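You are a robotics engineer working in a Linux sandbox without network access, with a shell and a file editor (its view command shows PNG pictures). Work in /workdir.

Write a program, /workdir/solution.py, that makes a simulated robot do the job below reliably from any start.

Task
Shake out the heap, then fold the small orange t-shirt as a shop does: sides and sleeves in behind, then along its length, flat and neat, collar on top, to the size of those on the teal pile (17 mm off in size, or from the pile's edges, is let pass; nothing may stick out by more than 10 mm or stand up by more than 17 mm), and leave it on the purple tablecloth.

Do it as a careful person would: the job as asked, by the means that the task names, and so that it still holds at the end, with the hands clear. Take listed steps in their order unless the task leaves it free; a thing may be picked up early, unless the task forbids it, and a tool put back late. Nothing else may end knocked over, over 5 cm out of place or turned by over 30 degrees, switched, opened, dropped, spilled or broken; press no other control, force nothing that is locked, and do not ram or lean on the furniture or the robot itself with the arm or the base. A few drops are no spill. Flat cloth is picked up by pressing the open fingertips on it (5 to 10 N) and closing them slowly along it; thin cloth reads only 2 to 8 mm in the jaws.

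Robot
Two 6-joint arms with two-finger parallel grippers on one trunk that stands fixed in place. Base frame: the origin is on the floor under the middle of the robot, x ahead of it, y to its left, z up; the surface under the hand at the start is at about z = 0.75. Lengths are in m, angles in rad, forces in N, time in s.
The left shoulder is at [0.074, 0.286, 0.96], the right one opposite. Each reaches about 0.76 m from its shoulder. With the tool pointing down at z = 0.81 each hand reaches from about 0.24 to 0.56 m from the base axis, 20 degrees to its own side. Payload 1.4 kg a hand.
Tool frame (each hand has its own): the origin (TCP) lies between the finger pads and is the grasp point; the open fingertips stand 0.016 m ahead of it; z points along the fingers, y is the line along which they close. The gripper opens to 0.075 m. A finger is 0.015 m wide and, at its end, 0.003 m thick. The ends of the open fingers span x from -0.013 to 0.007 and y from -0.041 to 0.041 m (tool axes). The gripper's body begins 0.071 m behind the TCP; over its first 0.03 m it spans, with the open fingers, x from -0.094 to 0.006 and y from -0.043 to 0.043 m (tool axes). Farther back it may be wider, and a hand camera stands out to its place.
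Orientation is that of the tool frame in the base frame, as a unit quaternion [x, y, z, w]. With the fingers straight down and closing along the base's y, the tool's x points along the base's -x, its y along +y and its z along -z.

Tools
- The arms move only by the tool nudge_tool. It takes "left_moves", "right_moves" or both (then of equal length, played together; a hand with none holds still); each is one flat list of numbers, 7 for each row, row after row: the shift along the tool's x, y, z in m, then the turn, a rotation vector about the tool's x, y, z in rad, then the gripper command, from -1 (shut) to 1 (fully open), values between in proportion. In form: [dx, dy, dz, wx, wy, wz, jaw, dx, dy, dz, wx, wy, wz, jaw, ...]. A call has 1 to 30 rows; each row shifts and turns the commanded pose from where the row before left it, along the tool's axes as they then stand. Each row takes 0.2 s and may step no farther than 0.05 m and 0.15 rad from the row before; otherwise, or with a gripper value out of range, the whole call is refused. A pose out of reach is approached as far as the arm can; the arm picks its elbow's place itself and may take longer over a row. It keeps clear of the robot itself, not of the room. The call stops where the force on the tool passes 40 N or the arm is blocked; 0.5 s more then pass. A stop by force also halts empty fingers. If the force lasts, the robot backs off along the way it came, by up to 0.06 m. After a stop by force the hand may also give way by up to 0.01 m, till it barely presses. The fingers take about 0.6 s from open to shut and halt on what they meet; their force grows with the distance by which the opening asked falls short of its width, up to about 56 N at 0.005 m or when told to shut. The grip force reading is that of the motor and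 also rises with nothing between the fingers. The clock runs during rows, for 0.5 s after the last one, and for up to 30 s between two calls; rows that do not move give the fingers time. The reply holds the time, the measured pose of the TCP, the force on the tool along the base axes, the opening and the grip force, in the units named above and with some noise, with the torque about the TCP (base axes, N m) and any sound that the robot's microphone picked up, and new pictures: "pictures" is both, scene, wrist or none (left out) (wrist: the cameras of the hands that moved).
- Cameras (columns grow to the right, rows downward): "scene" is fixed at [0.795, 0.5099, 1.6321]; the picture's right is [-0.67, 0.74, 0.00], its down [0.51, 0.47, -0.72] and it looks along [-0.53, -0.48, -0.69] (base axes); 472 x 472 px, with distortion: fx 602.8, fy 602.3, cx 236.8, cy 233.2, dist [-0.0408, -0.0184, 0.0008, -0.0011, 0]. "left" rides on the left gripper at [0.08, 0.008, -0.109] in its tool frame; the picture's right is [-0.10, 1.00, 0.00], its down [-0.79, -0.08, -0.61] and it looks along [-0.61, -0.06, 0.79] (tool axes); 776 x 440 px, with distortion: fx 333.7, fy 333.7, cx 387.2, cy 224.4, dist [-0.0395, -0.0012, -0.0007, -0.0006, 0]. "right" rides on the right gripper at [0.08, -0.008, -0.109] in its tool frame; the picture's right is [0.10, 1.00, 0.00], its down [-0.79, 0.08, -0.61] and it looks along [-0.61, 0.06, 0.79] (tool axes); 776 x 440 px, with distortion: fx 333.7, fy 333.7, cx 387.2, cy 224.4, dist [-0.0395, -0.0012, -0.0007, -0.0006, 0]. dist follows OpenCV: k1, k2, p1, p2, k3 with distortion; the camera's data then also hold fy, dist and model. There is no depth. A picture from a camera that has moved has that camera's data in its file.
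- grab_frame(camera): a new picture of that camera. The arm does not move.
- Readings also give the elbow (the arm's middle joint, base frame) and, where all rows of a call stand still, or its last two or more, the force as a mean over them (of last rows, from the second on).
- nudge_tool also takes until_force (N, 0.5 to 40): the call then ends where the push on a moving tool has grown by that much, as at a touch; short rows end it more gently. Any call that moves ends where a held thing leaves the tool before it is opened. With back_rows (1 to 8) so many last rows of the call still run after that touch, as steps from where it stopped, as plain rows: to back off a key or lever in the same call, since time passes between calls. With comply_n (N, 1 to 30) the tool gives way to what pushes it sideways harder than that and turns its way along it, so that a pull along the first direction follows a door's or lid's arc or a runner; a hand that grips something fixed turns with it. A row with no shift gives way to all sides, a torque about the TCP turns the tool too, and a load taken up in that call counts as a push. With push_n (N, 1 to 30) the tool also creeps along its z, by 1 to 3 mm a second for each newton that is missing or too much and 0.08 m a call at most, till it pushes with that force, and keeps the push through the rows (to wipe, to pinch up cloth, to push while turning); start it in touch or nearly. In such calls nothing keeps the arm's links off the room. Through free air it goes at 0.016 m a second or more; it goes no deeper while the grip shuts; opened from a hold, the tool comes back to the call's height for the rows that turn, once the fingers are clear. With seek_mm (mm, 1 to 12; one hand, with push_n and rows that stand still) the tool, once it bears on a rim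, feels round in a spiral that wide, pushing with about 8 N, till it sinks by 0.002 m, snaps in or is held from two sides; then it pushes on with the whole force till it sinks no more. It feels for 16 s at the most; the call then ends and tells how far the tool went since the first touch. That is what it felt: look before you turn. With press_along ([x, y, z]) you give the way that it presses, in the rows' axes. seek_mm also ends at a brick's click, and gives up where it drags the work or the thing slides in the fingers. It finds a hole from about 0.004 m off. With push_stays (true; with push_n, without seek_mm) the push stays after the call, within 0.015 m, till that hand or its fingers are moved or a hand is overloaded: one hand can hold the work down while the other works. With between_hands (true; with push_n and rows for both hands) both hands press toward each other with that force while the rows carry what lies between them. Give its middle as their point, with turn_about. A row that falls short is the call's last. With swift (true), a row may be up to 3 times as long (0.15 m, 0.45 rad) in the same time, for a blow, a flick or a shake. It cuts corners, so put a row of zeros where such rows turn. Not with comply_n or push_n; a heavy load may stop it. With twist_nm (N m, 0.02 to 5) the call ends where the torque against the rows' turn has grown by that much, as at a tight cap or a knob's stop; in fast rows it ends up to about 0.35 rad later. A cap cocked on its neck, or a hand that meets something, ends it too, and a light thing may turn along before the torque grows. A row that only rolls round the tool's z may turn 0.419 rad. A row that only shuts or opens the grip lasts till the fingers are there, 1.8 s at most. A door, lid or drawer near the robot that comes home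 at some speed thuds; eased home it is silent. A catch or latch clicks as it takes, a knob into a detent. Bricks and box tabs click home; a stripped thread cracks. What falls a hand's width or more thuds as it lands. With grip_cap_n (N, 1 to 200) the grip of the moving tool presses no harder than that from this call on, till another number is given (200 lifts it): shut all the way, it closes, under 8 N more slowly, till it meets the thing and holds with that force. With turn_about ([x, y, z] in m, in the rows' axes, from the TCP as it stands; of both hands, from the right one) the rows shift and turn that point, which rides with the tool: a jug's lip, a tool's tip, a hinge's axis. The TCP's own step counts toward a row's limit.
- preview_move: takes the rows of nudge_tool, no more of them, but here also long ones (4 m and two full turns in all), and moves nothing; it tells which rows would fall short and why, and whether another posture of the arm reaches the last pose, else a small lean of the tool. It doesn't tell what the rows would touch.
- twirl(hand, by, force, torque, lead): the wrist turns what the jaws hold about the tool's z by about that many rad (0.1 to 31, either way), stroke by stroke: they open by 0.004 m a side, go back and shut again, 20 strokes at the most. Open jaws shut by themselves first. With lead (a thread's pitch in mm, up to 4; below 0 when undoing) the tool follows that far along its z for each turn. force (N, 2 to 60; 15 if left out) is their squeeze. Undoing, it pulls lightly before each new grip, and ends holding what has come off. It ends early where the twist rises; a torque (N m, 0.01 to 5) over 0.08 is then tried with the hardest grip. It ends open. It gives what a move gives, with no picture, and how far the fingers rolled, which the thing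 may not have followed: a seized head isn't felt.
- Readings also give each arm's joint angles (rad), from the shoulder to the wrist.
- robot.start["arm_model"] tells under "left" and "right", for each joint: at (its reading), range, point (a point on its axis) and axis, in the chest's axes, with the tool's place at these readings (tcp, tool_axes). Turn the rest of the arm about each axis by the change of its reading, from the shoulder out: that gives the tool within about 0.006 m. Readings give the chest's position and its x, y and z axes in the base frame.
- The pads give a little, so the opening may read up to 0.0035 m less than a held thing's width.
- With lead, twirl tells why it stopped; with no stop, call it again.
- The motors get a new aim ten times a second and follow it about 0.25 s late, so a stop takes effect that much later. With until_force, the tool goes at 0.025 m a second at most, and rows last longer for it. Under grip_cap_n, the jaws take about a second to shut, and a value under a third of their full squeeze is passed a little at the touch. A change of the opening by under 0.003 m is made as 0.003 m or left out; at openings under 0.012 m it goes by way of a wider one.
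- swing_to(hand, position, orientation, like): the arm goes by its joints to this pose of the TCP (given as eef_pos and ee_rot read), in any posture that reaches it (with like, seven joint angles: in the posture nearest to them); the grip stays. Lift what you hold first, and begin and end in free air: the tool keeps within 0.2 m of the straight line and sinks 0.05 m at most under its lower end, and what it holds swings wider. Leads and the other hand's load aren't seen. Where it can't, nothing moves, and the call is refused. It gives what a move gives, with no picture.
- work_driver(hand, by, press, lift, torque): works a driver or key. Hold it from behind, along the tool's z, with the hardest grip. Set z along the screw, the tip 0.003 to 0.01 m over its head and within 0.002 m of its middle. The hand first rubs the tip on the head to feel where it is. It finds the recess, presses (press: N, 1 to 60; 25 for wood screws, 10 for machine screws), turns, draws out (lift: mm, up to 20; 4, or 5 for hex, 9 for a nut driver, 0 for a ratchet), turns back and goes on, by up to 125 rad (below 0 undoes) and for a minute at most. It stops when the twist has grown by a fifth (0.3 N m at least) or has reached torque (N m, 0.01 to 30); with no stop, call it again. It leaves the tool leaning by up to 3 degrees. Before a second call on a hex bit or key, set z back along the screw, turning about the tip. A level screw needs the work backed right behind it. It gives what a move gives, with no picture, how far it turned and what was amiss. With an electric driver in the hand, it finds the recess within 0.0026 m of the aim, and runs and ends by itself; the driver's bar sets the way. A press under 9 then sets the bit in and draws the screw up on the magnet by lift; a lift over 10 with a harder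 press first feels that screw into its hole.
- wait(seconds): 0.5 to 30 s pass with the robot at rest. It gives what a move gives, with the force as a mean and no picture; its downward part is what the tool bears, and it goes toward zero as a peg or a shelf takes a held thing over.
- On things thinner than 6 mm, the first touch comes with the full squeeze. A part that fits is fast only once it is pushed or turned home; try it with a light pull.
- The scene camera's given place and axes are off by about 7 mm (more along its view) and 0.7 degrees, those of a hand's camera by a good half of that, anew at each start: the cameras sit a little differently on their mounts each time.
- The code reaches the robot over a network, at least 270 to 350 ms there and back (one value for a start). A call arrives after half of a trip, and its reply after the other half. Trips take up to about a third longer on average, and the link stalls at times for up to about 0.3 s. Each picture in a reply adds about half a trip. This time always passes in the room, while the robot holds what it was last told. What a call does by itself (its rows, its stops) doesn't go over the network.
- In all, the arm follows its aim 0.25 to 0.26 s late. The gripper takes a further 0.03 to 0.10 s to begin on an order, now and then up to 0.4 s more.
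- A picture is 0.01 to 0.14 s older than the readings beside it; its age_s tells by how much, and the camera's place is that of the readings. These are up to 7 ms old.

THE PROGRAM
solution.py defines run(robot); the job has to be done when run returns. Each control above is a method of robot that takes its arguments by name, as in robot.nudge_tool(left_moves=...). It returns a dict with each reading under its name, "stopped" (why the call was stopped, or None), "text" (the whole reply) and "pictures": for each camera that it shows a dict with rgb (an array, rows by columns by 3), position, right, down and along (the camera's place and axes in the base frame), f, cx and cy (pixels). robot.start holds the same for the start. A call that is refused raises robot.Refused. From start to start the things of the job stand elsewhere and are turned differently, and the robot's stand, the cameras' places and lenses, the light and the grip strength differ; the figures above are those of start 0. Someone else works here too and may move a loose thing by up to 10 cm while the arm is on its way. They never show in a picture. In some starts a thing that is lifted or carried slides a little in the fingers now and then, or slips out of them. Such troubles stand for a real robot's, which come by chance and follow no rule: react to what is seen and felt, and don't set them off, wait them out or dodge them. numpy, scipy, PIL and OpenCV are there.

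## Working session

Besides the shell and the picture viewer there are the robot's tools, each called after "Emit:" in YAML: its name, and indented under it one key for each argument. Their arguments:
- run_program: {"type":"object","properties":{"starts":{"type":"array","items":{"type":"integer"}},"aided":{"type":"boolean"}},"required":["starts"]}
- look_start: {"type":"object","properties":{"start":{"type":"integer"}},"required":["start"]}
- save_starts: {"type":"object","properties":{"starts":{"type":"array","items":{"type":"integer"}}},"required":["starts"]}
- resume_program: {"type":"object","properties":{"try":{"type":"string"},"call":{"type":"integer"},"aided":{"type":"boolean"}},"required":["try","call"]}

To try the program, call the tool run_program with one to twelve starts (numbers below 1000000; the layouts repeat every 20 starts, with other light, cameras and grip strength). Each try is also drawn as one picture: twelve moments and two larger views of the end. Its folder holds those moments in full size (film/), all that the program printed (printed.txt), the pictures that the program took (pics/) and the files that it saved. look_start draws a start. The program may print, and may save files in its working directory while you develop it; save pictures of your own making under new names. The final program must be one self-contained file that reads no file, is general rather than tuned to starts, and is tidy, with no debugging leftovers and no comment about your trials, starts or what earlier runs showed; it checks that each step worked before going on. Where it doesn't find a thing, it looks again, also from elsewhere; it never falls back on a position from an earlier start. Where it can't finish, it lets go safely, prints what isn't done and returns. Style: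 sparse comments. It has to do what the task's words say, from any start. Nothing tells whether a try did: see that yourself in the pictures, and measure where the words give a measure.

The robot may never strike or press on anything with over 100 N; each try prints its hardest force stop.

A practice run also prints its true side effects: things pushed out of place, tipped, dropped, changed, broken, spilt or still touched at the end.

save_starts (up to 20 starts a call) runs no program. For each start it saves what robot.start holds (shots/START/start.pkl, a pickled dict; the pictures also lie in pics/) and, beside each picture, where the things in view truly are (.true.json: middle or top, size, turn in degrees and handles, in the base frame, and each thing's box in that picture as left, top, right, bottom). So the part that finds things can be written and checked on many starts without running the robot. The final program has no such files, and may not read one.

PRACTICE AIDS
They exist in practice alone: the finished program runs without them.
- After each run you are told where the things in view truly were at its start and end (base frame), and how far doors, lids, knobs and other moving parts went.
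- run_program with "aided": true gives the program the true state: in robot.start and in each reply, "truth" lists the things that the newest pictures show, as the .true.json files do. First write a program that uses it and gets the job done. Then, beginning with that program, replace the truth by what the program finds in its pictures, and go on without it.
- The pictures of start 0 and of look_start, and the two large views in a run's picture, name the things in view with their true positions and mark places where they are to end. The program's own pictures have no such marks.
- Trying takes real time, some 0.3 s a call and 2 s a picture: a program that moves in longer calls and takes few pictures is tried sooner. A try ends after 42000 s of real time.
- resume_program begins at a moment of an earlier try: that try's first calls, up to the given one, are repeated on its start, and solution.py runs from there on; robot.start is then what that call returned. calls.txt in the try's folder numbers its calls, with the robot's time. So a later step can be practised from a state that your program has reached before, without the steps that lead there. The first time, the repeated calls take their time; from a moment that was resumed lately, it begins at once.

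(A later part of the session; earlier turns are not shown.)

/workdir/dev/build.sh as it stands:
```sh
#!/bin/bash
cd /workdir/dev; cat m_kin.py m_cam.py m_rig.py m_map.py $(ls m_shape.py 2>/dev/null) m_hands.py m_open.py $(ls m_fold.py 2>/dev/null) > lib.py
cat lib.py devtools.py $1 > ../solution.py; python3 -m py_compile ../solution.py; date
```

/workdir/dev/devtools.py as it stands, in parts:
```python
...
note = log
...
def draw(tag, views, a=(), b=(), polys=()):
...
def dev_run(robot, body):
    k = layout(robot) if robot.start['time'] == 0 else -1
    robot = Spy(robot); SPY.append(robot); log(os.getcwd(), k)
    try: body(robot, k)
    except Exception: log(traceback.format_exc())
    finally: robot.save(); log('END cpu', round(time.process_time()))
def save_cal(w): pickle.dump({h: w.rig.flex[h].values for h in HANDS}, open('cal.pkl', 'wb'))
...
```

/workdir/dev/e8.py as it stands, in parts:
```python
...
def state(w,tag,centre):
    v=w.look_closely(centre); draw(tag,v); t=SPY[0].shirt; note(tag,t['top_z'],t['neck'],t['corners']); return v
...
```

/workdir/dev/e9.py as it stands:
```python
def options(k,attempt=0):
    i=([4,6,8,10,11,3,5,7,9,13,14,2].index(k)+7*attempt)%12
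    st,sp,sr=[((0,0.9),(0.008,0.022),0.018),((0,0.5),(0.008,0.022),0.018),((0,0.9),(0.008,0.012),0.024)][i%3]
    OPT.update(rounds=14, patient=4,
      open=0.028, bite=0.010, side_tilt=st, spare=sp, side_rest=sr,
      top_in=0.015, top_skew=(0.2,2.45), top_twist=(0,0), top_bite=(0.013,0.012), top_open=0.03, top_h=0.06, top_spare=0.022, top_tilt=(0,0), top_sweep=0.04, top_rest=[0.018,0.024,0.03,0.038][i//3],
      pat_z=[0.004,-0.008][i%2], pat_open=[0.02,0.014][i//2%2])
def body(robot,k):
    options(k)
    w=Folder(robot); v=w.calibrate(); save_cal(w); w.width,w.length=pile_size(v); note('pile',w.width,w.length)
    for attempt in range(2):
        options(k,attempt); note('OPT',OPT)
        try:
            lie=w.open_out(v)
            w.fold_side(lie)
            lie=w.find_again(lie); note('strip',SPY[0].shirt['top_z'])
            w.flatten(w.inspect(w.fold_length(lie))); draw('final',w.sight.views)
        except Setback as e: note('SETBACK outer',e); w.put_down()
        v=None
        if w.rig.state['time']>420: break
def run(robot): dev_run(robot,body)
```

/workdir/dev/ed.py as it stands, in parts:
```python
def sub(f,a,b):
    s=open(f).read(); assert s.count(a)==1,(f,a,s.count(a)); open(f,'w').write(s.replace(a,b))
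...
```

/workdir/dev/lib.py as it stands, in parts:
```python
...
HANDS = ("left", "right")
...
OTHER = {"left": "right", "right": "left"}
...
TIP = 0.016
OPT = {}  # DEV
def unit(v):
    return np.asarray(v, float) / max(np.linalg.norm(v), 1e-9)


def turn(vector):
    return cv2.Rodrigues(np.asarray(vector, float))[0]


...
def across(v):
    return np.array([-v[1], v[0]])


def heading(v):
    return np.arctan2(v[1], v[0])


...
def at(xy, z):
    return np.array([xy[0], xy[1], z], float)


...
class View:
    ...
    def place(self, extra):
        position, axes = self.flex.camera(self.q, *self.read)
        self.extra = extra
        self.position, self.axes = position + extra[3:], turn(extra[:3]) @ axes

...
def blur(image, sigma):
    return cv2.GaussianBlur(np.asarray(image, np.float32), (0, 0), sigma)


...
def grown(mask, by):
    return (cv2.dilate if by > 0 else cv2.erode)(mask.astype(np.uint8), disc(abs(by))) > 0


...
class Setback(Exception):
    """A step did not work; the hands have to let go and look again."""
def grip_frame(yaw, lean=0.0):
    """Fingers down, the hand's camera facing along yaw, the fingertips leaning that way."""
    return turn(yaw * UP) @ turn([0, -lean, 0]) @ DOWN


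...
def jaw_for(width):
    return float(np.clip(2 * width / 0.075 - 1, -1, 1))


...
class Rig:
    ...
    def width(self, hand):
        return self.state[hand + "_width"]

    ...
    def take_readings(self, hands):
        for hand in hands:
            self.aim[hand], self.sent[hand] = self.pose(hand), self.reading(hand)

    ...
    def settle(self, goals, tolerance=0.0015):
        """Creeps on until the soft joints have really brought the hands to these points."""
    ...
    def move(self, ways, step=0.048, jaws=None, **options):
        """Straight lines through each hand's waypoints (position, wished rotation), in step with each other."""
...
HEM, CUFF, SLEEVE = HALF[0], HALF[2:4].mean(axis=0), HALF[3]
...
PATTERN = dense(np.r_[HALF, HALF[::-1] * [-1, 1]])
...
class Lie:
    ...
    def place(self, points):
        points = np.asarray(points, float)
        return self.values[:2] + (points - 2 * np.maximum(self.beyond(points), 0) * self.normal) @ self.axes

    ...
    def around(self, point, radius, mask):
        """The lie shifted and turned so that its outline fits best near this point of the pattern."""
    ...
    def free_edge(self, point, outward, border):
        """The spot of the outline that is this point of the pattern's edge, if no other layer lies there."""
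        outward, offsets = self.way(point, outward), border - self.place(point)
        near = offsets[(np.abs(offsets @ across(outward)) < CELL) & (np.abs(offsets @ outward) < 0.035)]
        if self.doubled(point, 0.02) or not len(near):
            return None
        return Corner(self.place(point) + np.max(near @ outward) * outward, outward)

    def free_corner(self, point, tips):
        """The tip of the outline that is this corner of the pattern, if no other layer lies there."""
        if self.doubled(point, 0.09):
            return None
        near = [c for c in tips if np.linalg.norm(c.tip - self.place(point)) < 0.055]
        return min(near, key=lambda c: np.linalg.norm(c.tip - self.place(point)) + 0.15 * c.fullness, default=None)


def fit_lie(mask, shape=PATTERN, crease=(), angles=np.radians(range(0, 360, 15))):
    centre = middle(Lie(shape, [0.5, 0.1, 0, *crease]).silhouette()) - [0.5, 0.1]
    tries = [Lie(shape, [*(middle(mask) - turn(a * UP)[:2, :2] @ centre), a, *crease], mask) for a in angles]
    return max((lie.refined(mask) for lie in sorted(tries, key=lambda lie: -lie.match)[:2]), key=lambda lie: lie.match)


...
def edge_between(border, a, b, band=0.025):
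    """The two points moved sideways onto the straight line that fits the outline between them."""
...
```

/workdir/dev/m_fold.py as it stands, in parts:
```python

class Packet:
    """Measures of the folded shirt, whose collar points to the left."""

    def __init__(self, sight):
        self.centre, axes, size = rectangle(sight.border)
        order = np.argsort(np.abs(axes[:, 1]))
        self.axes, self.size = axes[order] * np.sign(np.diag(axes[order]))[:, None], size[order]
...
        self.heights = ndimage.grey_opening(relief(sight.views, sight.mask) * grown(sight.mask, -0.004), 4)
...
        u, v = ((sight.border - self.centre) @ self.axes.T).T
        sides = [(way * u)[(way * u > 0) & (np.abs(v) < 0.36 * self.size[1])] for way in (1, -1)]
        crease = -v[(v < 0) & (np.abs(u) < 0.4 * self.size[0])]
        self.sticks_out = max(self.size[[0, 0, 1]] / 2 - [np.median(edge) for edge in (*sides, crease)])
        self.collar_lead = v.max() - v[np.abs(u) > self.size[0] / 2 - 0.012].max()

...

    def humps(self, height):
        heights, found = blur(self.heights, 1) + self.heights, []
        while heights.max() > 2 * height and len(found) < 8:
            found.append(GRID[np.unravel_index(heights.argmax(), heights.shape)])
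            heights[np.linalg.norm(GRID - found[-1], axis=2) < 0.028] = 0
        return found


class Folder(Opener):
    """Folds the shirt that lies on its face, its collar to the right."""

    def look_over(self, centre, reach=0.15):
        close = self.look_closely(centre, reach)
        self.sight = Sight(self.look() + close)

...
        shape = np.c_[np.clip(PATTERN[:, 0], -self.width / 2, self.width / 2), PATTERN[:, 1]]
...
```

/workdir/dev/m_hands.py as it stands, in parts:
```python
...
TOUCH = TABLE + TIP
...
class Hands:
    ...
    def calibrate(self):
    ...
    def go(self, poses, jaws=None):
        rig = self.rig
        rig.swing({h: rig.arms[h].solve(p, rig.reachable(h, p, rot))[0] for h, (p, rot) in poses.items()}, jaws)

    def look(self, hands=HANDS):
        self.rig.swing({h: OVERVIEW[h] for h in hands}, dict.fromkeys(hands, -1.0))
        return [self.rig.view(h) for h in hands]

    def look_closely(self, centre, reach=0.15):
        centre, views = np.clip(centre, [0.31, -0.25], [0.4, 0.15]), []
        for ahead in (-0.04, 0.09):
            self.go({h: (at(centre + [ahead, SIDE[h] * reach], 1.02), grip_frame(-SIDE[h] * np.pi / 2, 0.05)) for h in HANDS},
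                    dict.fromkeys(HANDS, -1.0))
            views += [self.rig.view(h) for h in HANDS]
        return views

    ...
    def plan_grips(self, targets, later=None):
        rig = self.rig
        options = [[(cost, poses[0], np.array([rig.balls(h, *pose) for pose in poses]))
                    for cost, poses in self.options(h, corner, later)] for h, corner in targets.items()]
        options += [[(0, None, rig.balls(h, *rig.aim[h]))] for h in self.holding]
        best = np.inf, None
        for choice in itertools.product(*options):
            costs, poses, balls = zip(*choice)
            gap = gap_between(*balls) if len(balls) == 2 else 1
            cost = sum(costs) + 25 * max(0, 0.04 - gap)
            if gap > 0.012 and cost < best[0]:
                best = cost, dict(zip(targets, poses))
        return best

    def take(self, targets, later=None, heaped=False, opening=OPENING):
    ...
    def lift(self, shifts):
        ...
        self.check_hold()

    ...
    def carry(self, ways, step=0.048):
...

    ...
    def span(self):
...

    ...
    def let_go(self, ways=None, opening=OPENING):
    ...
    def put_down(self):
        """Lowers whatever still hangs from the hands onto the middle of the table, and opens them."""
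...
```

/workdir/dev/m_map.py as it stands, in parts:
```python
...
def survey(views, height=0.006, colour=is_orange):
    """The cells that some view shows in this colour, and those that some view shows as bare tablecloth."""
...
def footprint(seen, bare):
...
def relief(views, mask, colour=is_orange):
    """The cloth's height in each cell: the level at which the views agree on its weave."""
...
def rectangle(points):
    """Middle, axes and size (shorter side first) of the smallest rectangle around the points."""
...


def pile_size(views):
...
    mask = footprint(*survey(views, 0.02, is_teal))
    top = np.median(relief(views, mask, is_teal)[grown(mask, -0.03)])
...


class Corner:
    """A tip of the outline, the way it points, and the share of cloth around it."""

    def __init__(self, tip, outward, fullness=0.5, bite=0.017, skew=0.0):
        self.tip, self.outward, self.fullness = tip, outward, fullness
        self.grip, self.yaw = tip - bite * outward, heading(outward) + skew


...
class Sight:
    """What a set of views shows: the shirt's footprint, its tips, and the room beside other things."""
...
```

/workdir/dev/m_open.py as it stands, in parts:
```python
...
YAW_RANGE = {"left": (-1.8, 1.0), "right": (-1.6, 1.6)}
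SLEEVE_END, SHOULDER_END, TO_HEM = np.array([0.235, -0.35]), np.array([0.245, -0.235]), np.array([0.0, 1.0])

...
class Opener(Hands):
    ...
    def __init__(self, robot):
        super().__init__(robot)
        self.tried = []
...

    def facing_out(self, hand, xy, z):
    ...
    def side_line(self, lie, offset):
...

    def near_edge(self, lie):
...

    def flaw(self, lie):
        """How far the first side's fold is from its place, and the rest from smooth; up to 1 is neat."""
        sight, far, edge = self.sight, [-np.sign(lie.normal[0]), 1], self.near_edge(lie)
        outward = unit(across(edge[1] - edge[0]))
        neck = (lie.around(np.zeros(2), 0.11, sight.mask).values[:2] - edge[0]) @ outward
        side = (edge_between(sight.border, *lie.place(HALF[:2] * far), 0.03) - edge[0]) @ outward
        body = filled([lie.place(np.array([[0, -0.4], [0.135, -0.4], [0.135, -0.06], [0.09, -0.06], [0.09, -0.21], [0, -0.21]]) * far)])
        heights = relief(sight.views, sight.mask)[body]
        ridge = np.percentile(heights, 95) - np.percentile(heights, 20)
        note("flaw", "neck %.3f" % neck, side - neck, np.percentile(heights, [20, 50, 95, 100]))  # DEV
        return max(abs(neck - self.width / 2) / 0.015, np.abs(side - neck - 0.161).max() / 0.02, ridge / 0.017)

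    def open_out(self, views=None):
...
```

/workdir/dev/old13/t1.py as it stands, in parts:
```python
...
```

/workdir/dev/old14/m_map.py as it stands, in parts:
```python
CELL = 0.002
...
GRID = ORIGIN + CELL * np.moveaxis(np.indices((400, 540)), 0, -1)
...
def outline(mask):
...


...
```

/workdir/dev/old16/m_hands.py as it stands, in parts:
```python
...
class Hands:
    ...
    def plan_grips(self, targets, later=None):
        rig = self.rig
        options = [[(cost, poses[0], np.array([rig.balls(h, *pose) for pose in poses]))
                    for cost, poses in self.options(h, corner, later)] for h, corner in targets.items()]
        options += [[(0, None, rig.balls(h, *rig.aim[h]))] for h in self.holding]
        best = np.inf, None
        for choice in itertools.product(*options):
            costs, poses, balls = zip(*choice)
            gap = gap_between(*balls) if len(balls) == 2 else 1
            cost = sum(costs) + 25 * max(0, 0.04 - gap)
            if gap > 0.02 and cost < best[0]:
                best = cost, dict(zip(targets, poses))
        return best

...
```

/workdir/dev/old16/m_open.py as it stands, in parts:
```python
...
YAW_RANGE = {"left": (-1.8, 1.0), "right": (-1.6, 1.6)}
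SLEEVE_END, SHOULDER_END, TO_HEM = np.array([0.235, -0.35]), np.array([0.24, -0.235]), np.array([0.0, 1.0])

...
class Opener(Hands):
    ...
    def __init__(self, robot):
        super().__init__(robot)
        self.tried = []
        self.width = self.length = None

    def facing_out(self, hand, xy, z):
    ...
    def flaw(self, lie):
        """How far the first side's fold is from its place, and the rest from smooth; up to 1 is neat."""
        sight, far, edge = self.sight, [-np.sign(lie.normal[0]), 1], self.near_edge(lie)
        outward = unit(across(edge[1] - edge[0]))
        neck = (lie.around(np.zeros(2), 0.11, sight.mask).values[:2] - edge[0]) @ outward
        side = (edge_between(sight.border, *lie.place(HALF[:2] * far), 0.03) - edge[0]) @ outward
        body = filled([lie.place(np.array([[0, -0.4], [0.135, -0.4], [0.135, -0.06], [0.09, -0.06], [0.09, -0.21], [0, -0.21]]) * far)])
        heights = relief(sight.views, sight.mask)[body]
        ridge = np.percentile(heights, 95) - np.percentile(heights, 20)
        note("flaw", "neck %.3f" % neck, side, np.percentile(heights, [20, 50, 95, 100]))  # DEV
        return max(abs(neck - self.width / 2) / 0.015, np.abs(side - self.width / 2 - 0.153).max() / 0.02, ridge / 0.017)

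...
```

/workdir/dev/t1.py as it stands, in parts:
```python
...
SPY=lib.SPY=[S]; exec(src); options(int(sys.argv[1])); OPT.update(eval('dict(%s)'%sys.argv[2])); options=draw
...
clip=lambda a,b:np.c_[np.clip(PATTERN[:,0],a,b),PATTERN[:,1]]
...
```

View /workdir/pics/a.png

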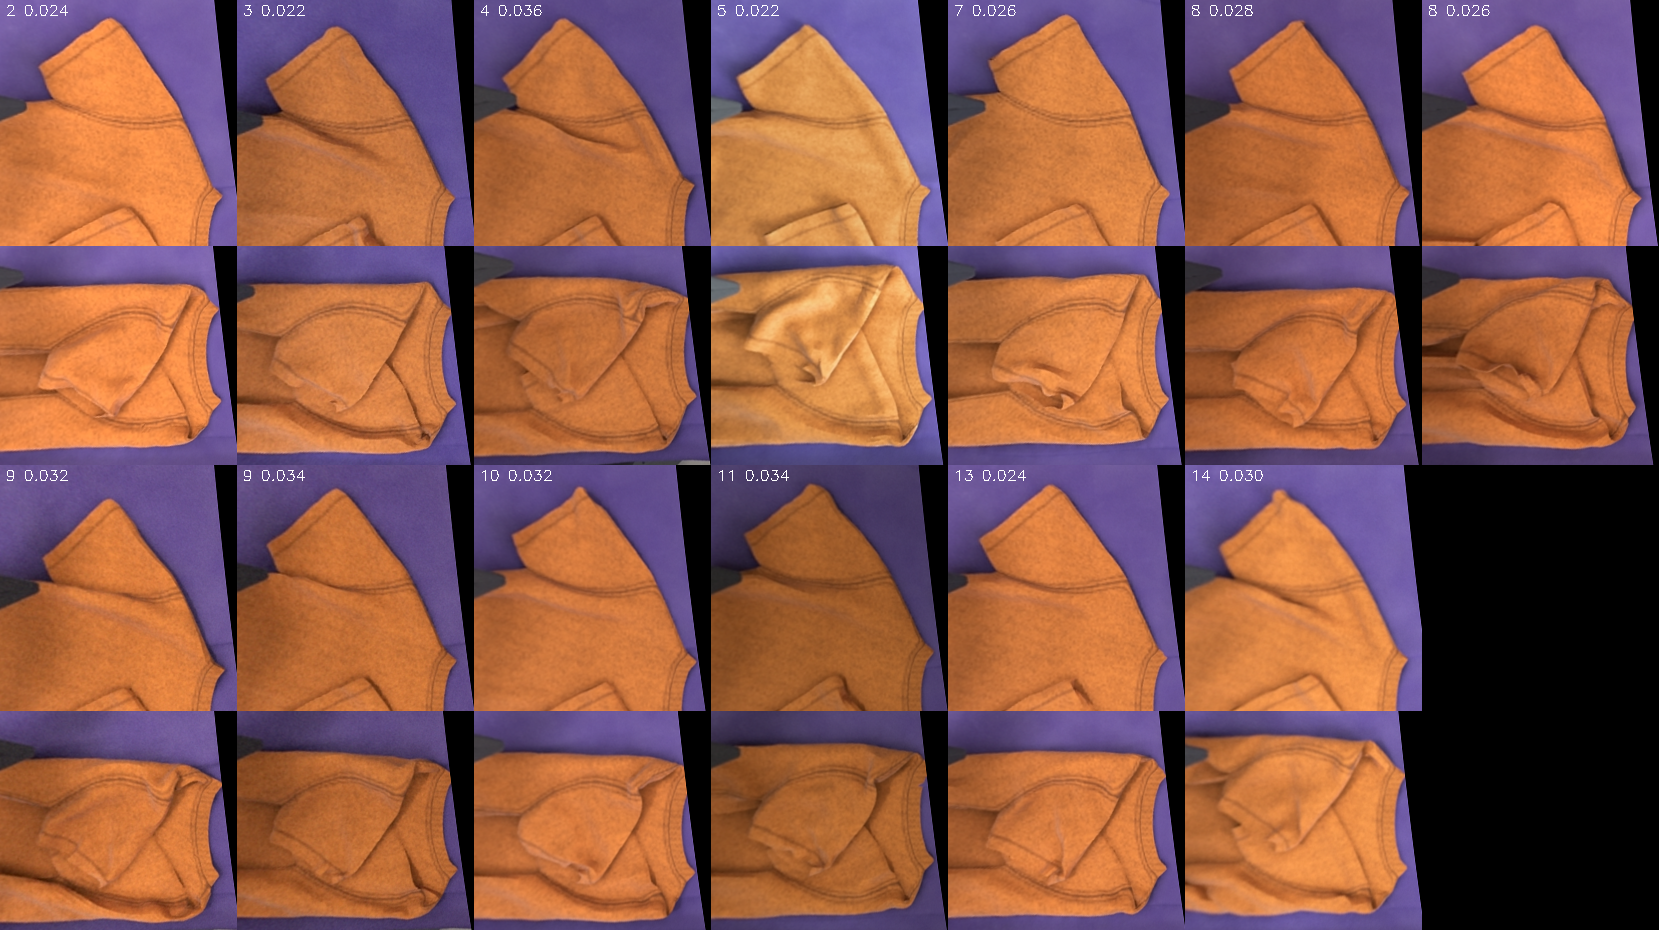

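```bash
cd /workdir/dev; mkdir -p old16; cp m_*.py e9.py old16/; cat > /tmp/ed2.py <<'E'
from ed import *
span('m_map.py','def pile_size(','class Corner','''def pile_size(views):
    """Width and length of the teal shirts; the upper one shows their sides and far end, the lower one the near end."""
    mask = footprint(*survey(views, 0.02, is_teal))
    top = np.median(relief(views, mask, is_teal)[grown(mask, -0.03)])
    upper, lower = (footprint(*survey(views, height, is_teal)) for height in (top - 0.007, 0.01))
    _, axes, size = rectangle(outline(upper))
    return np.array([size[0], np.ptp(outline(upper & lower) @ axes[1]) + CELL / 2])


''')
sub('m_open.py','        self.width = self.length = None\n','        self.width = None\n')
sub('m_open.py','np.array([0.24, -0.235])','np.array([0.245, -0.235])')
sub('m_open.py','np.abs(side - self.width / 2 - 0.153).max() / 0.02','np.abs(side - neck - 0.161).max() / 0.02')
sub('m_open.py','"neck %.3f" % neck, side,','"neck %.3f" % neck, side - neck,')
sub('m_hands.py','if gap > 0.02 and cost','if gap > 0.012 and cost')
open('m_fold.py','w').write('''

class Packet:
    """Measures of the folded shirt, whose collar points to the left."""

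    def __init__(self, sight):
        self.centre, axes, size = rectangle(sight.border)
        order = np.argsort(np.abs(axes[:, 1]))
        self.axes, self.size = axes[order] * np.sign(np.diag(axes[order]))[:, None], size[order]
        self.printed, self.fill = sight.printed, sight.mask.sum() * CELL ** 2 / size.prod()
        self.heights = ndimage.grey_opening(relief(sight.views, sight.mask) * grown(sight.mask, -0.004), 4)
        self.stands_up = self.heights.max() - min(np.median(self.heights[sight.mask]), 0.021)
        u, v = ((sight.border - self.centre) @ self.axes.T).T
        sides = [(way * u)[(way * u > 0) & (np.abs(v) < 0.36 * self.size[1])] for way in (1, -1)]
        crease = -v[(v < 0) & (np.abs(u) < 0.4 * self.size[0])]
        self.sticks_out = max(self.size[[0, 0, 1]] / 2 - [np.median(edge) for edge in (*sides, crease)])
        self.collar_lead = v.max() - v[np.abs(u) > self.size[0] / 2 - 0.012].max()

    def faults(self, pile):
        """Each measure against what counts as neat, which leaves a margin to what is let pass."""
        wide, long = np.abs(self.size - pile - 0.006) / 0.01
        return {"its width is off": wide, "its length is off": long, "an edge sticks out": self.sticks_out / 0.008,
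                "a part stands up": self.stands_up / 0.0125, "its corners are not square": (1 - self.fill) / 0.125,
                "its collar is not on top": 0 if self.printed and self.collar_lead > 0.008 else np.inf}

    def humps(self, height):
        heights, found = blur(self.heights, 1) + self.heights, []
        while heights.max() > 2 * height and len(found) < 8:
            found.append(GRID[np.unravel_index(heights.argmax(), heights.shape)])
            heights[np.linalg.norm(GRID - found[-1], axis=2) < 0.028] = 0
        return found


class Folder(Opener):
    """Folds the shirt that lies on its face, its collar to the right."""

    def look_over(self, centre, reach=0.15):
        close = self.look_closely(centre, reach)
        self.sight = Sight(self.look() + close)

    def find_strip(self, lie):
        self.look_over(lie.place([0, -0.21]), 0.18)
        shape = np.c_[np.clip(PATTERN[:, 0], -self.width / 2, self.width / 2), PATTERN[:, 1]]
        lie = fit_lie(self.sight.mask, shape, angles=lie.values[2] + np.linspace(-0.6, 0.6, 9))
        note("again", round(lie.match, 3), lie.values); note('strip', SPY[0].shirt['top_z'])  # DEV
        draw("fold", self.sight.views, polys=[lie.place(lie.shape)])  # DEV
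        if lie.match < 0.9:
            raise Setback("the sides did not stay folded in")
        return lie

    def fold_over(self, targets, line, offsets, height, rest, tilt):
        """Carries the corners to their mirror images in the line, each shifted by its offset."""
        normal, opening = unit(across(line[1] - line[0])), OPT["open"]
        way = normal * np.sign((line[0] - targets["left"].grip) @ normal)

        def arc(hand, p, rot):
            whole = 2 * (line[0] - p[:2]) @ way * way + offsets[hand]
            travel = np.linalg.norm(whole)
            rise = np.clip(0.4 * travel, 0.03, height)
            run, poses = min(rise, 0.3 * travel), []
            sideways = np.sign((targets[OTHER[hand]].grip - p[:2]) @ across(way)) * across(way)
            start = p[:2] + 0.3 * opening * abs(rot[:2, 1] @ sideways) * sideways
            for ahead, z, share in ((0.008, 0.02, 0), (run, rise, 0.1), (travel / 2, rise, 0.5),
                                    (travel - 0.7 * run, rise, 0.9), (travel, rest, 1),
                                    (travel + 0.038, rest + 0.003, 1), (travel + 0.038, rest + 0.08, 0.3)):
                tilted = turn(at(across(way), 0) * tilt.get(hand, 0) * share) @ rot
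                z += 0.014 * abs(tilted[2, 1])
                poses.append((at(start + ahead * unit(whole), TOUCH + z) + (rot - tilted)[:, 2] * TIP, tilted))
            return poses

        self.take(targets, arc, opening=opening)
        note("  widths", [self.rig.width(h) for h in HANDS])  # DEV
        ways = {h: arc(h, *self.taken[h]) for h in HANDS}
        self.lift({h: ways[h][0][0] - self.taken[h][0] for h in HANDS})
        self.carry({h: ways[h][1:-2] for h in HANDS}, 0.02)
        self.rig.settle({h: ways[h][-3][0] for h in HANDS}, 0.003)
        self.let_go({h: ways[h][-2:] for h in HANDS}, 0.028)

    def fold_side(self, lie):
        near, edge, to_collar = np.sign(lie.normal[0]), self.near_edge(lie), lie.axes[1]
        outward = -near * lie.axes[0]
        hem = lie.free_edge(HEM * [-near, 1] + [0, 0.018], (-near, 0), self.sight.border)
        cuff = lie.free_corner(SLEEVE * [-near, 1], self.sight.tips)
        if not hem or not cuff:
            raise Setback("a corner of the shirt is hidden")
        targets = {"left": Corner(hem.tip, outward, bite=0.01, skew=-np.pi / 2),
                   "right": Corner(cuff.tip - 0.006 * to_collar, outward, bite=0.014, skew=-np.pi / 2)}
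        droop = (lie.around(np.zeros(2), 0.11, self.sight.mask).values[:2] - cuff.tip) @ to_collar
        note("droop", droop)  # DEV
        offsets = {"left": 0.008 * outward, "right": OPT["spare"] * outward + np.clip(droop - OPT["droop"], 0, 0.035) * to_collar}
        self.fold_over(targets, edge + (self.width - 0.002) * outward, offsets, 0.08, 0.024, {"right": 0.9})

    def fold_length(self, lie, length):
        """Lays the collar's half over the hem's; returns the middle of the packet."""
        border, targets = self.sight.border, {}
        edges = sorted((edge_between(border, *self.side_line(lie, s * self.width / 2)) for s in (1, -1)), key=lambda e: e[0, 0])
        along = unit(sum(e[1] - e[0] for e in edges))
        note("edges", np.ravel(edges), "widths", np.linalg.norm(edges[0] - edges[1], axis=1), "len", np.ptp(border @ along))  # DEV
        for hand, skew, edge, other in zip(HANDS, (0.2, 2.45), edges, edges[::-1]):
            for inside in (0.015, 0.022, 0.029, 0.036):
                lane = border[np.abs((border - edge[1]) @ unit(other[1] - edge[1]) - inside) < 0.003]
                targets[hand] = Corner(lane[np.argmax(lane @ along)], along, bite=0.0125, skew=skew)
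                if targets[hand].grip[0] > 0.242:
                    break
        line = np.array([e[1] + (np.max(border @ along) - length - e[1] @ along) * along for e in edges])
        self.fold_over(targets, line, dict.fromkeys(HANDS, 0.026 * along), 0.06, OPT["top_rest"], {})
        return line.mean(axis=0) - length / 2 * along

    def inspect(self, centre):
        self.look_over(centre)
        packet = Packet(self.sight)  # DEV
        draw("packet", self.sight.views); note("packet", packet.size, "out %.3f hem %.3f fill %.3f up %.3f med %.3f" % (packet.sticks_out, packet.collar_lead, packet.fill, packet.stands_up, np.median(packet.heights[self.sight.mask])), SPY[0].shirt["top_z"], SPY[0].shirt["neck"][2])  # DEV
        return packet  # DEV
        return Packet(self.sight)

    def pat(self, points, yaw, opening):
        """Presses lightly on each point with the left hand's fingertips."""
        rig, rot = self.rig, grip_frame(yaw)
        self.go({"left": (at(points[0], TOUCH + 0.06), rot)}, {"left": jaw_for(opening)})
        rig.take_readings(["left"])
        try:
            rig.move({"left": [(at(p, TOUCH + z), rot) for p in points for z in (0.05, 0.008, -0.004, 0.05)]}, 0.015)
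        except Setback:
            self.rise(["left"])

    def flatten(self, packet):
        sideways, to_collar = packet.axes
        yaw, crease = heading(-to_collar), packet.centre - (packet.size[1] / 2 - 0.025) * to_collar
        self.pat([crease + s * sideways for s in (-0.013, 0.013, -0.04, 0.04)], yaw, 0.075)
        packet = self.inspect(packet.centre)
        for _ in range(3):
            humps = packet.humps(0.027)
            if packet.stands_up < 0.0105 or not humps:
                break
            self.pat(humps, yaw, 0.018)
            packet = self.inspect(packet.centre)
        return packet

    def fold(self, length, views):
        lie = self.open_out(views)
        self.fold_side(lie)
        return self.flatten(self.inspect(self.fold_length(self.find_strip(lie), length)))
''')
E
PYTHONPATH=. python3 /tmp/ed2.py
cat > e10.py <<'E'
def options(k,attempt=0):
    i=[0,1,12,15,16,17,18,19,4,3,6,14].index(k)+attempt
    OPT.update(rounds=16, patient=6, open=0.029, droop=[0.085,0.072][i//2%2], spare=[0.012,0.018,0.012][i%3], top_rest=[0.038,0.046][i//6%2])
def body(robot,k):
    options(k)
    w=Folder(robot); v=w.calibrate(); save_cal(w); pile=pile_size(v); w.width=pile[0]-0.006; note('pile',*pile)
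    for attempt in range(2):
        options(k,attempt); note('OPT',OPT)
        if attempt: OPT['rounds']=int((880-w.rig.state['time'])/45)
        try:
            p=w.fold(pile[1],v); note('faults',np.array(list(p.faults(pile).values()))); draw('final',w.sight.views)
        except Setback as e: note('SETBACK outer',e); w.put_down()
        v=None
        if w.rig.state['time']>720: break
def run(robot): dev_run(robot,body)
E
./build.sh e10.py; sed -i 's/lambda v:(0.186,0.231)/lambda v:np.array([0.192,0.231])/; s/e9.py/e10.py/' t1.py; timeout 500 python3 t1.py 4 "" 2>&1 | cut -c1-150 | sed -n '26,56p'
```

```text
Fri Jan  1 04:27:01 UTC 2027
lengthwise [-0.109 -0.026 -0.102 -0.42 ] 0.368 0.36
  hang 0.368 0.368
look 1.0 creased True print False open 0 0.79 [ 0.33  -0.27   3.142 -0.003  0.097]
flaw neck 0.096 [0.155 0.159] [0.022 0.022 0.022 0.022]
droop 0.1069549856531868
  hover left [0.476 0.132] [0. 0.] 1 yaw -90 out 0 lean 0
  hover right [ 0.566 -0.158] [0. 0.] 1 yaw -90 out 0 lean -20
  widths [0.002, 0.002]
again 1.0 [ 0.328 -0.27   3.139]
strip 0
edges [ 0.236  0.15   0.236 -0.24   0.422  0.15   0.422 -0.24 ] widths [0.186 0.186] len 0.4280000001032073
  hover left [ 0.252 -0.248] [0. 0.] 1 yaw -79 out -90 lean 38
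  hover right [ 0.404 -0.248] [0. 0.] 1 yaw 50 out -90 lean 10
  widths [0.002, 0.002]
packet [0.191 0.231] out 0.003 hem 0.000 fill 0.994 up 0.020 med 0.022 0 1
packet [0.191 0.231] out 0.003 hem 0.000 fill 0.994 up 0.020 med 0.022 0 1
packet [0.191 0.231] out 0.003 hem 0.000 fill 0.994 up 0.020 med 0.022 0 1
packet [0.191 0.231] out 0.003 hem 0.000 fill 0.994 up 0.020 med 0.022 0 1
packet [0.191 0.231] out 0.003 hem 0.000 fill 0.994 up 0.020 med 0.022 0 1
faults [0.7   0.6   0.437 1.597 0.05    inf]
OPT {'rounds': 16, 'patient': 6, 'open': 0.029, 'droop': 0.085, 'spare': 0.012, 'top_rest': 0.046}
look 0.564 creased True print True open 0 0.31 [ 0.155 -0.258  2.718  1.989 -0.21 ]
  hover right [ 0.408 -0.038] [0. 0.] 1 yaw -45 out -45 lean 0
  hover left [0.414 0.168] [0. 0.] 1 yaw 45 out 45 lean 0
span 0.47
  hang 0.47 0.47
look 0.564 creased True print True open 0 0.31 [ 0.155 -0.258  2.718  1.989 -0.21 ]
Traceback (most recent call last):
  File "/workdir/dev/t1.py", line 21, in <module>
    body(Fake(verbose=len(sys.argv)>3),0)
    ~~~~^^^^^^^^^^^^^^^^^^^^^^^^^^^^^^^^^
```

```bash
cd /workdir/dev; head -1 ../runs/016_start4/log.txt; timeout 500 python3 t1.py 4 "" 2>&1 | tail -1; sed -i 's/^    i=\[0,1,12,15,16,17,18,19,4,3,6,14\].index(k)+attempt/    i=[0,1,12,15,16,17,18,19,4,3,6,14,k].index(k)+attempt/' e10.py; ./build.sh e10.py
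```

```text
/workdir/runs/016_start4 4
IndexError: pop from empty list
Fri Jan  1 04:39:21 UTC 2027
```

Emit:
run_program:
  starts: [0,1,12,15,16,17,18,19,24,23,26,34]
  aided: true

```text
start 0: the program ran to its end; ended at 1106 s after 431 calls; force stops 0; side effects: none; picture: runs/017_start0/film.png
truly, at the start (base frame, m): purple tablecloth top [0.48, -0.14, 0.75], turned -90.0 degrees; small orange t-shirt middle [0.365, 0.132, 0.784], its own corners (two of the hem, then the upper outer ends) [[0.435, 0.139, 0.752], [0.377, 0.129, 0.751], [0.331, 0.229, 0.751], [0.417, 0.056, 0.751]], the middle of its top edge [0.277, 0.154, 0.752], 20% lying open
truly, at the end (base frame, m): purple tablecloth top [0.48, -0.14, 0.75], turned -90.0 degrees; small orange t-shirt middle [0.337, 0.08, 0.762], its own corners (two of the hem, then the upper outer ends) [[0.282, 0.151, 0.755], [0.361, 0.154, 0.753], [0.291, 0.112, 0.76], [0.378, 0.121, 0.767]], the middle of its top edge [0.345, 0.208, 0.753], 29% lying open
truly, parts that move: perfume bottle trigger turns from 0 (shut) to 16 (open) degrees: -0 at the start, -0 to -0 on the way, -0 at the end

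start 1: the program ran to its end; ended at 841 s after 335 calls; force stops 0; side effects: none; picture: runs/017_start1/film.png
truly, at the start (base frame, m): purple tablecloth top [0.48, -0.14, 0.75], turned -90.0 degrees; small orange t-shirt middle [0.365, 0.132, 0.784], its own corners (two of the hem, then the upper outer ends) [[0.435, 0.139, 0.752], [0.377, 0.129, 0.751], [0.331, 0.229, 0.751], [0.417, 0.056, 0.751]], the middle of its top edge [0.277, 0.154, 0.752], 20% lying open; folded teal t-shirt middle [0.711, 0.139, 0.781], turned -102.0 degrees; folded teal t-shirt middle [0.707, 0.128, 0.76], turned -104.0 degrees
truly, at the end (base frame, m): purple tablecloth top [0.48, -0.14, 0.75], turned -90.0 degrees; small orange t-shirt middle [0.313, 0.075, 0.763], its own corners (two of the hem, then the upper outer ends) [[0.268, 0.161, 0.757], [0.335, 0.159, 0.759], [0.276, 0.079, 0.758], [0.353, 0.109, 0.765]], the middle of its top edge [0.323, 0.115, 0.781], 24% lying open
truly, parts that move: perfume bottle trigger turns from 0 (shut) to 16 (open) degrees: -0 at the start, -0 to -0 on the way, -0 at the end

start 12: the program ran to its end; ended at 929 s after 385 calls; force stops 0; side effects: none; picture: runs/017_start12/film.png
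truly, at the start (base frame, m): purple tablecloth top [0.48, -0.14, 0.75], turned -90.0 degrees; small orange t-shirt middle [0.375, 0.148, 0.784], its own corners (two of the hem, then the upper outer ends) [[0.305, 0.14, 0.752], [0.363, 0.151, 0.751], [0.409, 0.051, 0.751], [0.323, 0.224, 0.751]], the middle of its top edge [0.463, 0.126, 0.752], 19% lying open; folded teal t-shirt middle [0.665, 0.121, 0.781], turned -70.0 degrees; folded teal t-shirt middle [0.667, 0.115, 0.76], turned -73.0 degrees
truly, at the end (base frame, m): purple tablecloth top [0.48, -0.14, 0.75], turned -90.0 degrees; small orange t-shirt middle [0.345, -0.195, 0.758], its own corners (two of the hem, then the upper outer ends) [[0.195, 0.009, 0.756], [0.366, 0.009, 0.761], [0.56, -0.251, 0.758], [0.305, -0.308, 0.758]], the middle of its top edge [0.371, -0.375, 0.756], 63% lying open; folded teal t-shirt middle [0.667, 0.115, 0.76], turned -73.0 degrees; folded teal t-shirt middle [0.665, 0.121, 0.781], turned -70.0 degrees
truly, parts that move: perfume bottle trigger turns from 0 (shut) to 16 (open) degrees: -0 at the start, -0 to -0 on the way, -0 at the end

start 15: the program ran to its end; ended at 918 s after 361 calls; force stops 0; side effects: none; picture: runs/017_start15/film.png
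truly, at the start (base frame, m): purple tablecloth top [0.48, -0.14, 0.75], turned -90.0 degrees; small orange t-shirt middle [0.365, 0.132, 0.784], its own corners (two of the hem, then the upper outer ends) [[0.435, 0.139, 0.752], [0.377, 0.129, 0.751], [0.331, 0.229, 0.751], [0.417, 0.056, 0.751]], the middle of its top edge [0.277, 0.154, 0.752], 20% lying open
truly, at the end (base frame, m): purple tablecloth top [0.48, -0.14, 0.75], turned -90.0 degrees; small orange t-shirt middle [0.332, 0.074, 0.761], its own corners (two of the hem, then the upper outer ends) [[0.295, 0.155, 0.755], [0.358, 0.144, 0.758], [0.306, 0.066, 0.758], [0.377, 0.119, 0.765]], the middle of its top edge [0.35, 0.165, 0.771], 26% lying open
truly, parts that move: perfume bottle trigger turns from 0 (shut) to 16 (open) degrees: -0 at the start, -0 to -0 on the way, -0 at the end

start 16: the program ran to its end; ended at 873 s after 342 calls; force stops 0; side effects: none; picture: runs/017_start16/film.png
truly, at the start (base frame, m): purple tablecloth top [0.48, -0.14, 0.75], turned -90.0 degrees; small orange t-shirt middle [0.365, 0.132, 0.784], its own corners (two of the hem, then the upper outer ends) [[0.435, 0.139, 0.752], [0.377, 0.129, 0.751], [0.331, 0.229, 0.751], [0.417, 0.056, 0.751]], the middle of its top edge [0.277, 0.154, 0.752], 20% lying open
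truly, at the end (base frame, m): purple tablecloth top [0.48, -0.14, 0.75], turned -90.0 degrees; small orange t-shirt middle [0.338, 0.072, 0.761], its own corners (two of the hem, then the upper outer ends) [[0.273, 0.163, 0.753], [0.357, 0.153, 0.759], [0.29, 0.106, 0.759], [0.382, 0.103, 0.764]], the middle of its top edge [0.34, 0.188, 0.752], 28% lying open
truly, parts that move: perfume bottle trigger turns from 0 (shut) to 16 (open) degrees: -0 at the start, -0 to -0 on the way, -0 at the end

start 17: the program ran to its end; ended at 963 s after 380 calls; force stops 0; side effects: none; picture: runs/017_start17/film.png
truly, at the start (base frame, m): purple tablecloth top [0.48, -0.14, 0.75], turned -90.0 degrees; small orange t-shirt middle [0.375, 0.148, 0.784], its own corners (two of the hem, then the upper outer ends) [[0.305, 0.14, 0.752], [0.363, 0.151, 0.751], [0.409, 0.051, 0.751], [0.323, 0.224, 0.751]], the middle of its top edge [0.463, 0.126, 0.752], 19% lying open; folded teal t-shirt middle [0.649, 0.114, 0.781], turned -89.0 degrees; folded teal t-shirt middle [0.648, 0.106, 0.76], turned -92.0 degrees
truly, at the end (base frame, m): purple tablecloth top [0.48, -0.14, 0.75], turned -90.0 degrees; small orange t-shirt middle [0.314, -0.072, 0.758], its own corners (two of the hem, then the upper outer ends) [[0.303, 0.145, 0.763], [0.321, 0.149, 0.769], [0.25, -0.191, 0.782], [0.37, -0.193, 0.756]], the middle of its top edge [0.339, -0.263, 0.752], 45% lying open
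truly, parts that move: perfume bottle trigger turns from 0 (shut) to 16 (open) degrees: -0 at the start, -0 to -0 on the way, -0 at the end

start 18: the program ran to its end; ended at 948 s after 388 calls; force stops 0; side effects: none; picture: runs/017_start18/film.png
truly, at the start (base frame, m): purple tablecloth top [0.48, -0.14, 0.75], turned -90.0 degrees; small orange t-shirt middle [0.375, 0.148, 0.784], its own corners (two of the hem, then the upper outer ends) [[0.305, 0.14, 0.752], [0.363, 0.151, 0.751], [0.409, 0.051, 0.751], [0.323, 0.224, 0.751]], the middle of its top edge [0.463, 0.126, 0.752], 19% lying open; folded teal t-shirt middle [0.659, 0.101, 0.781], turned -118.0 degrees; folded teal t-shirt middle [0.652, 0.099, 0.76], turned -121.0 degrees
truly, at the end (base frame, m): purple tablecloth top [0.48, -0.14, 0.75], turned -90.0 degrees; small orange t-shirt middle [0.325, 0.082, 0.762], its own corners (two of the hem, then the upper outer ends) [[0.302, 0.157, 0.757], [0.337, 0.154, 0.759], [0.264, 0.134, 0.761], [0.376, 0.131, 0.764]], the middle of its top edge [0.352, 0.134, 0.779], 24% lying open
truly, parts that move: perfume bottle trigger turns from 0 (shut) to 16 (open) degrees: -0 at the start, -0 to -0 on the way, -0 at the end

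start 19: the program ran to its end; ended at 775 s after 303 calls; force stops 0; side effects: none; picture: runs/017_start19/film.png
truly, at the start (base frame, m): purple tablecloth top [0.48, -0.14, 0.75], turned -90.0 degrees; small orange t-shirt middle [0.375, 0.148, 0.784], its own corners (two of the hem, then the upper outer ends) [[0.305, 0.14, 0.752], [0.363, 0.151, 0.751], [0.409, 0.051, 0.751], [0.323, 0.224, 0.751]], the middle of its top edge [0.463, 0.126, 0.752], 19% lying open; folded teal t-shirt middle [0.682, 0.119, 0.781], turned -72.0 degrees; folded teal t-shirt middle [0.684, 0.114, 0.76], turned -74.0 degrees
truly, at the end (base frame, m): purple tablecloth top [0.48, -0.14, 0.75], turned -90.0 degrees; small orange t-shirt middle [0.328, 0.081, 0.761], its own corners (two of the hem, then the upper outer ends) [[0.279, 0.149, 0.757], [0.388, 0.146, 0.759], [0.294, 0.12, 0.757], [0.368, 0.124, 0.765]], the middle of its top edge [0.329, 0.209, 0.752], 31% lying open
truly, parts that move: perfume bottle trigger turns from 0 (shut) to 16 (open) degrees: -0 at the start, -0 to -0 on the way, -0 at the end

start 24: the program ran to its end; ended at 1037 s after 408 calls; force stops 0; side effects: none; picture: runs/017_start24/film.png
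truly, at the start (base frame, m): purple tablecloth top [0.48, -0.14, 0.75], turned -90.0 degrees; small orange t-shirt middle [0.375, 0.148, 0.784], its own corners (two of the hem, then the upper outer ends) [[0.305, 0.14, 0.752], [0.363, 0.151, 0.751], [0.409, 0.051, 0.751], [0.323, 0.224, 0.751]], the middle of its top edge [0.463, 0.126, 0.752], 19% lying open
truly, at the end (base frame, m): purple tablecloth top [0.48, -0.14, 0.75], turned -90.0 degrees; small orange t-shirt middle [0.384, -0.206, 0.754], its own corners (two of the hem, then the upper outer ends) [[0.525, 0.032, 0.752], [0.239, 0.012, 0.764], [0.284, -0.349, 0.759], [0.62, -0.304, 0.756]], the middle of its top edge [0.377, -0.4, 0.752], 91% lying open
truly, parts that move: perfume bottle trigger turns from 0 (shut) to 16 (open) degrees: -0 at the start, -0 to -0 on the way, -0 at the end

start 23: the program ran to its end; ended at 914 s after 385 calls; force stops 0; side effects: none; picture: runs/017_start23/film.png
truly, at the start (base frame, m): purple tablecloth top [0.48, -0.14, 0.75], turned -90.0 degrees; small orange t-shirt middle [0.365, 0.132, 0.784], its own corners (two of the hem, then the upper outer ends) [[0.435, 0.139, 0.752], [0.377, 0.129, 0.751], [0.331, 0.229, 0.751], [0.417, 0.056, 0.751]], the middle of its top edge [0.277, 0.154, 0.752], 20% lying open; folded teal t-shirt middle [0.702, 0.141, 0.781], turned -97.0 degrees; folded teal t-shirt middle [0.7, 0.127, 0.76], turned -99.0 degrees
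truly, at the end (base frame, m): purple tablecloth top [0.48, -0.14, 0.75], turned -90.0 degrees; small orange t-shirt middle [0.366, -0.067, 0.755], its own corners (two of the hem, then the upper outer ends) [[0.278, 0.159, 0.753], [0.468, 0.159, 0.752], [0.587, -0.17, 0.751], [0.374, -0.182, 0.761]], the middle of its top edge [0.345, -0.263, 0.752], 75% lying open
truly, parts that move: perfume bottle trigger turns from 0 (shut) to 16 (open) degrees: -0 at the start, -0 to -0 on the way, -0 at the end

start 26: the program ran to its end; ended at 331 s after 139 calls; force stops 0; side effects: tee child is still touched; picture: runs/017_start26/film.png
truly, at the start (base frame, m): purple tablecloth top [0.48, -0.14, 0.75], turned -90.0 degrees; small orange t-shirt middle [0.375, 0.148, 0.784], its own corners (two of the hem, then the upper outer ends) [[0.305, 0.14, 0.752], [0.363, 0.151, 0.751], [0.409, 0.051, 0.751], [0.323, 0.224, 0.751]], the middle of its top edge [0.463, 0.126, 0.752], 19% lying open
truly, at the end (base frame, m): purple tablecloth top [0.48, -0.14, 0.75], turned -90.0 degrees; small orange t-shirt middle [0.33, 0.078, 0.766], its own corners (two of the hem, then the upper outer ends) [[0.3, 0.16, 0.757], [0.346, 0.156, 0.761], [0.261, 0.114, 0.759], [0.375, 0.128, 0.763]], the middle of its top edge [0.345, 0.099, 0.781], 22% lying open; folded teal t-shirt middle [0.666, 0.12, 0.76], turned -79.0 degrees; folded teal t-shirt middle [0.664, 0.122, 0.781], turned -77.0 degrees
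truly, parts that move: perfume bottle trigger turns from 0 (shut) to 16 (open) degrees: -0 at the start, -0 to -0 on the way, -0 at the end

start 34: the program ran to its end; ended at 1097 s after 438 calls; force stops 0; side effects: none; picture: runs/017_start34/film.png
truly, at the start (base frame, m): purple tablecloth top [0.48, -0.14, 0.75], turned -90.0 degrees; small orange t-shirt middle [0.365, 0.132, 0.784], its own corners (two of the hem, then the upper outer ends) [[0.435, 0.139, 0.752], [0.377, 0.129, 0.751], [0.331, 0.229, 0.751], [0.417, 0.056, 0.751]], the middle of its top edge [0.277, 0.154, 0.752], 20% lying open
truly, at the end (base frame, m): purple tablecloth top [0.48, -0.14, 0.75], turned -90.0 degrees; small orange t-shirt middle [0.351, 0.064, 0.761], its own corners (two of the hem, then the upper outer ends) [[0.319, 0.139, 0.755], [0.39, 0.113, 0.759], [0.291, 0.137, 0.763], [0.392, 0.097, 0.764]], the middle of its top edge [0.352, 0.183, 0.752], 29% lying open
truly, parts that move: perfume bottle trigger turns from 0 (shut) to 16 (open) degrees: -0 at the start, -0 to -0 on the way, -0 at the end
```

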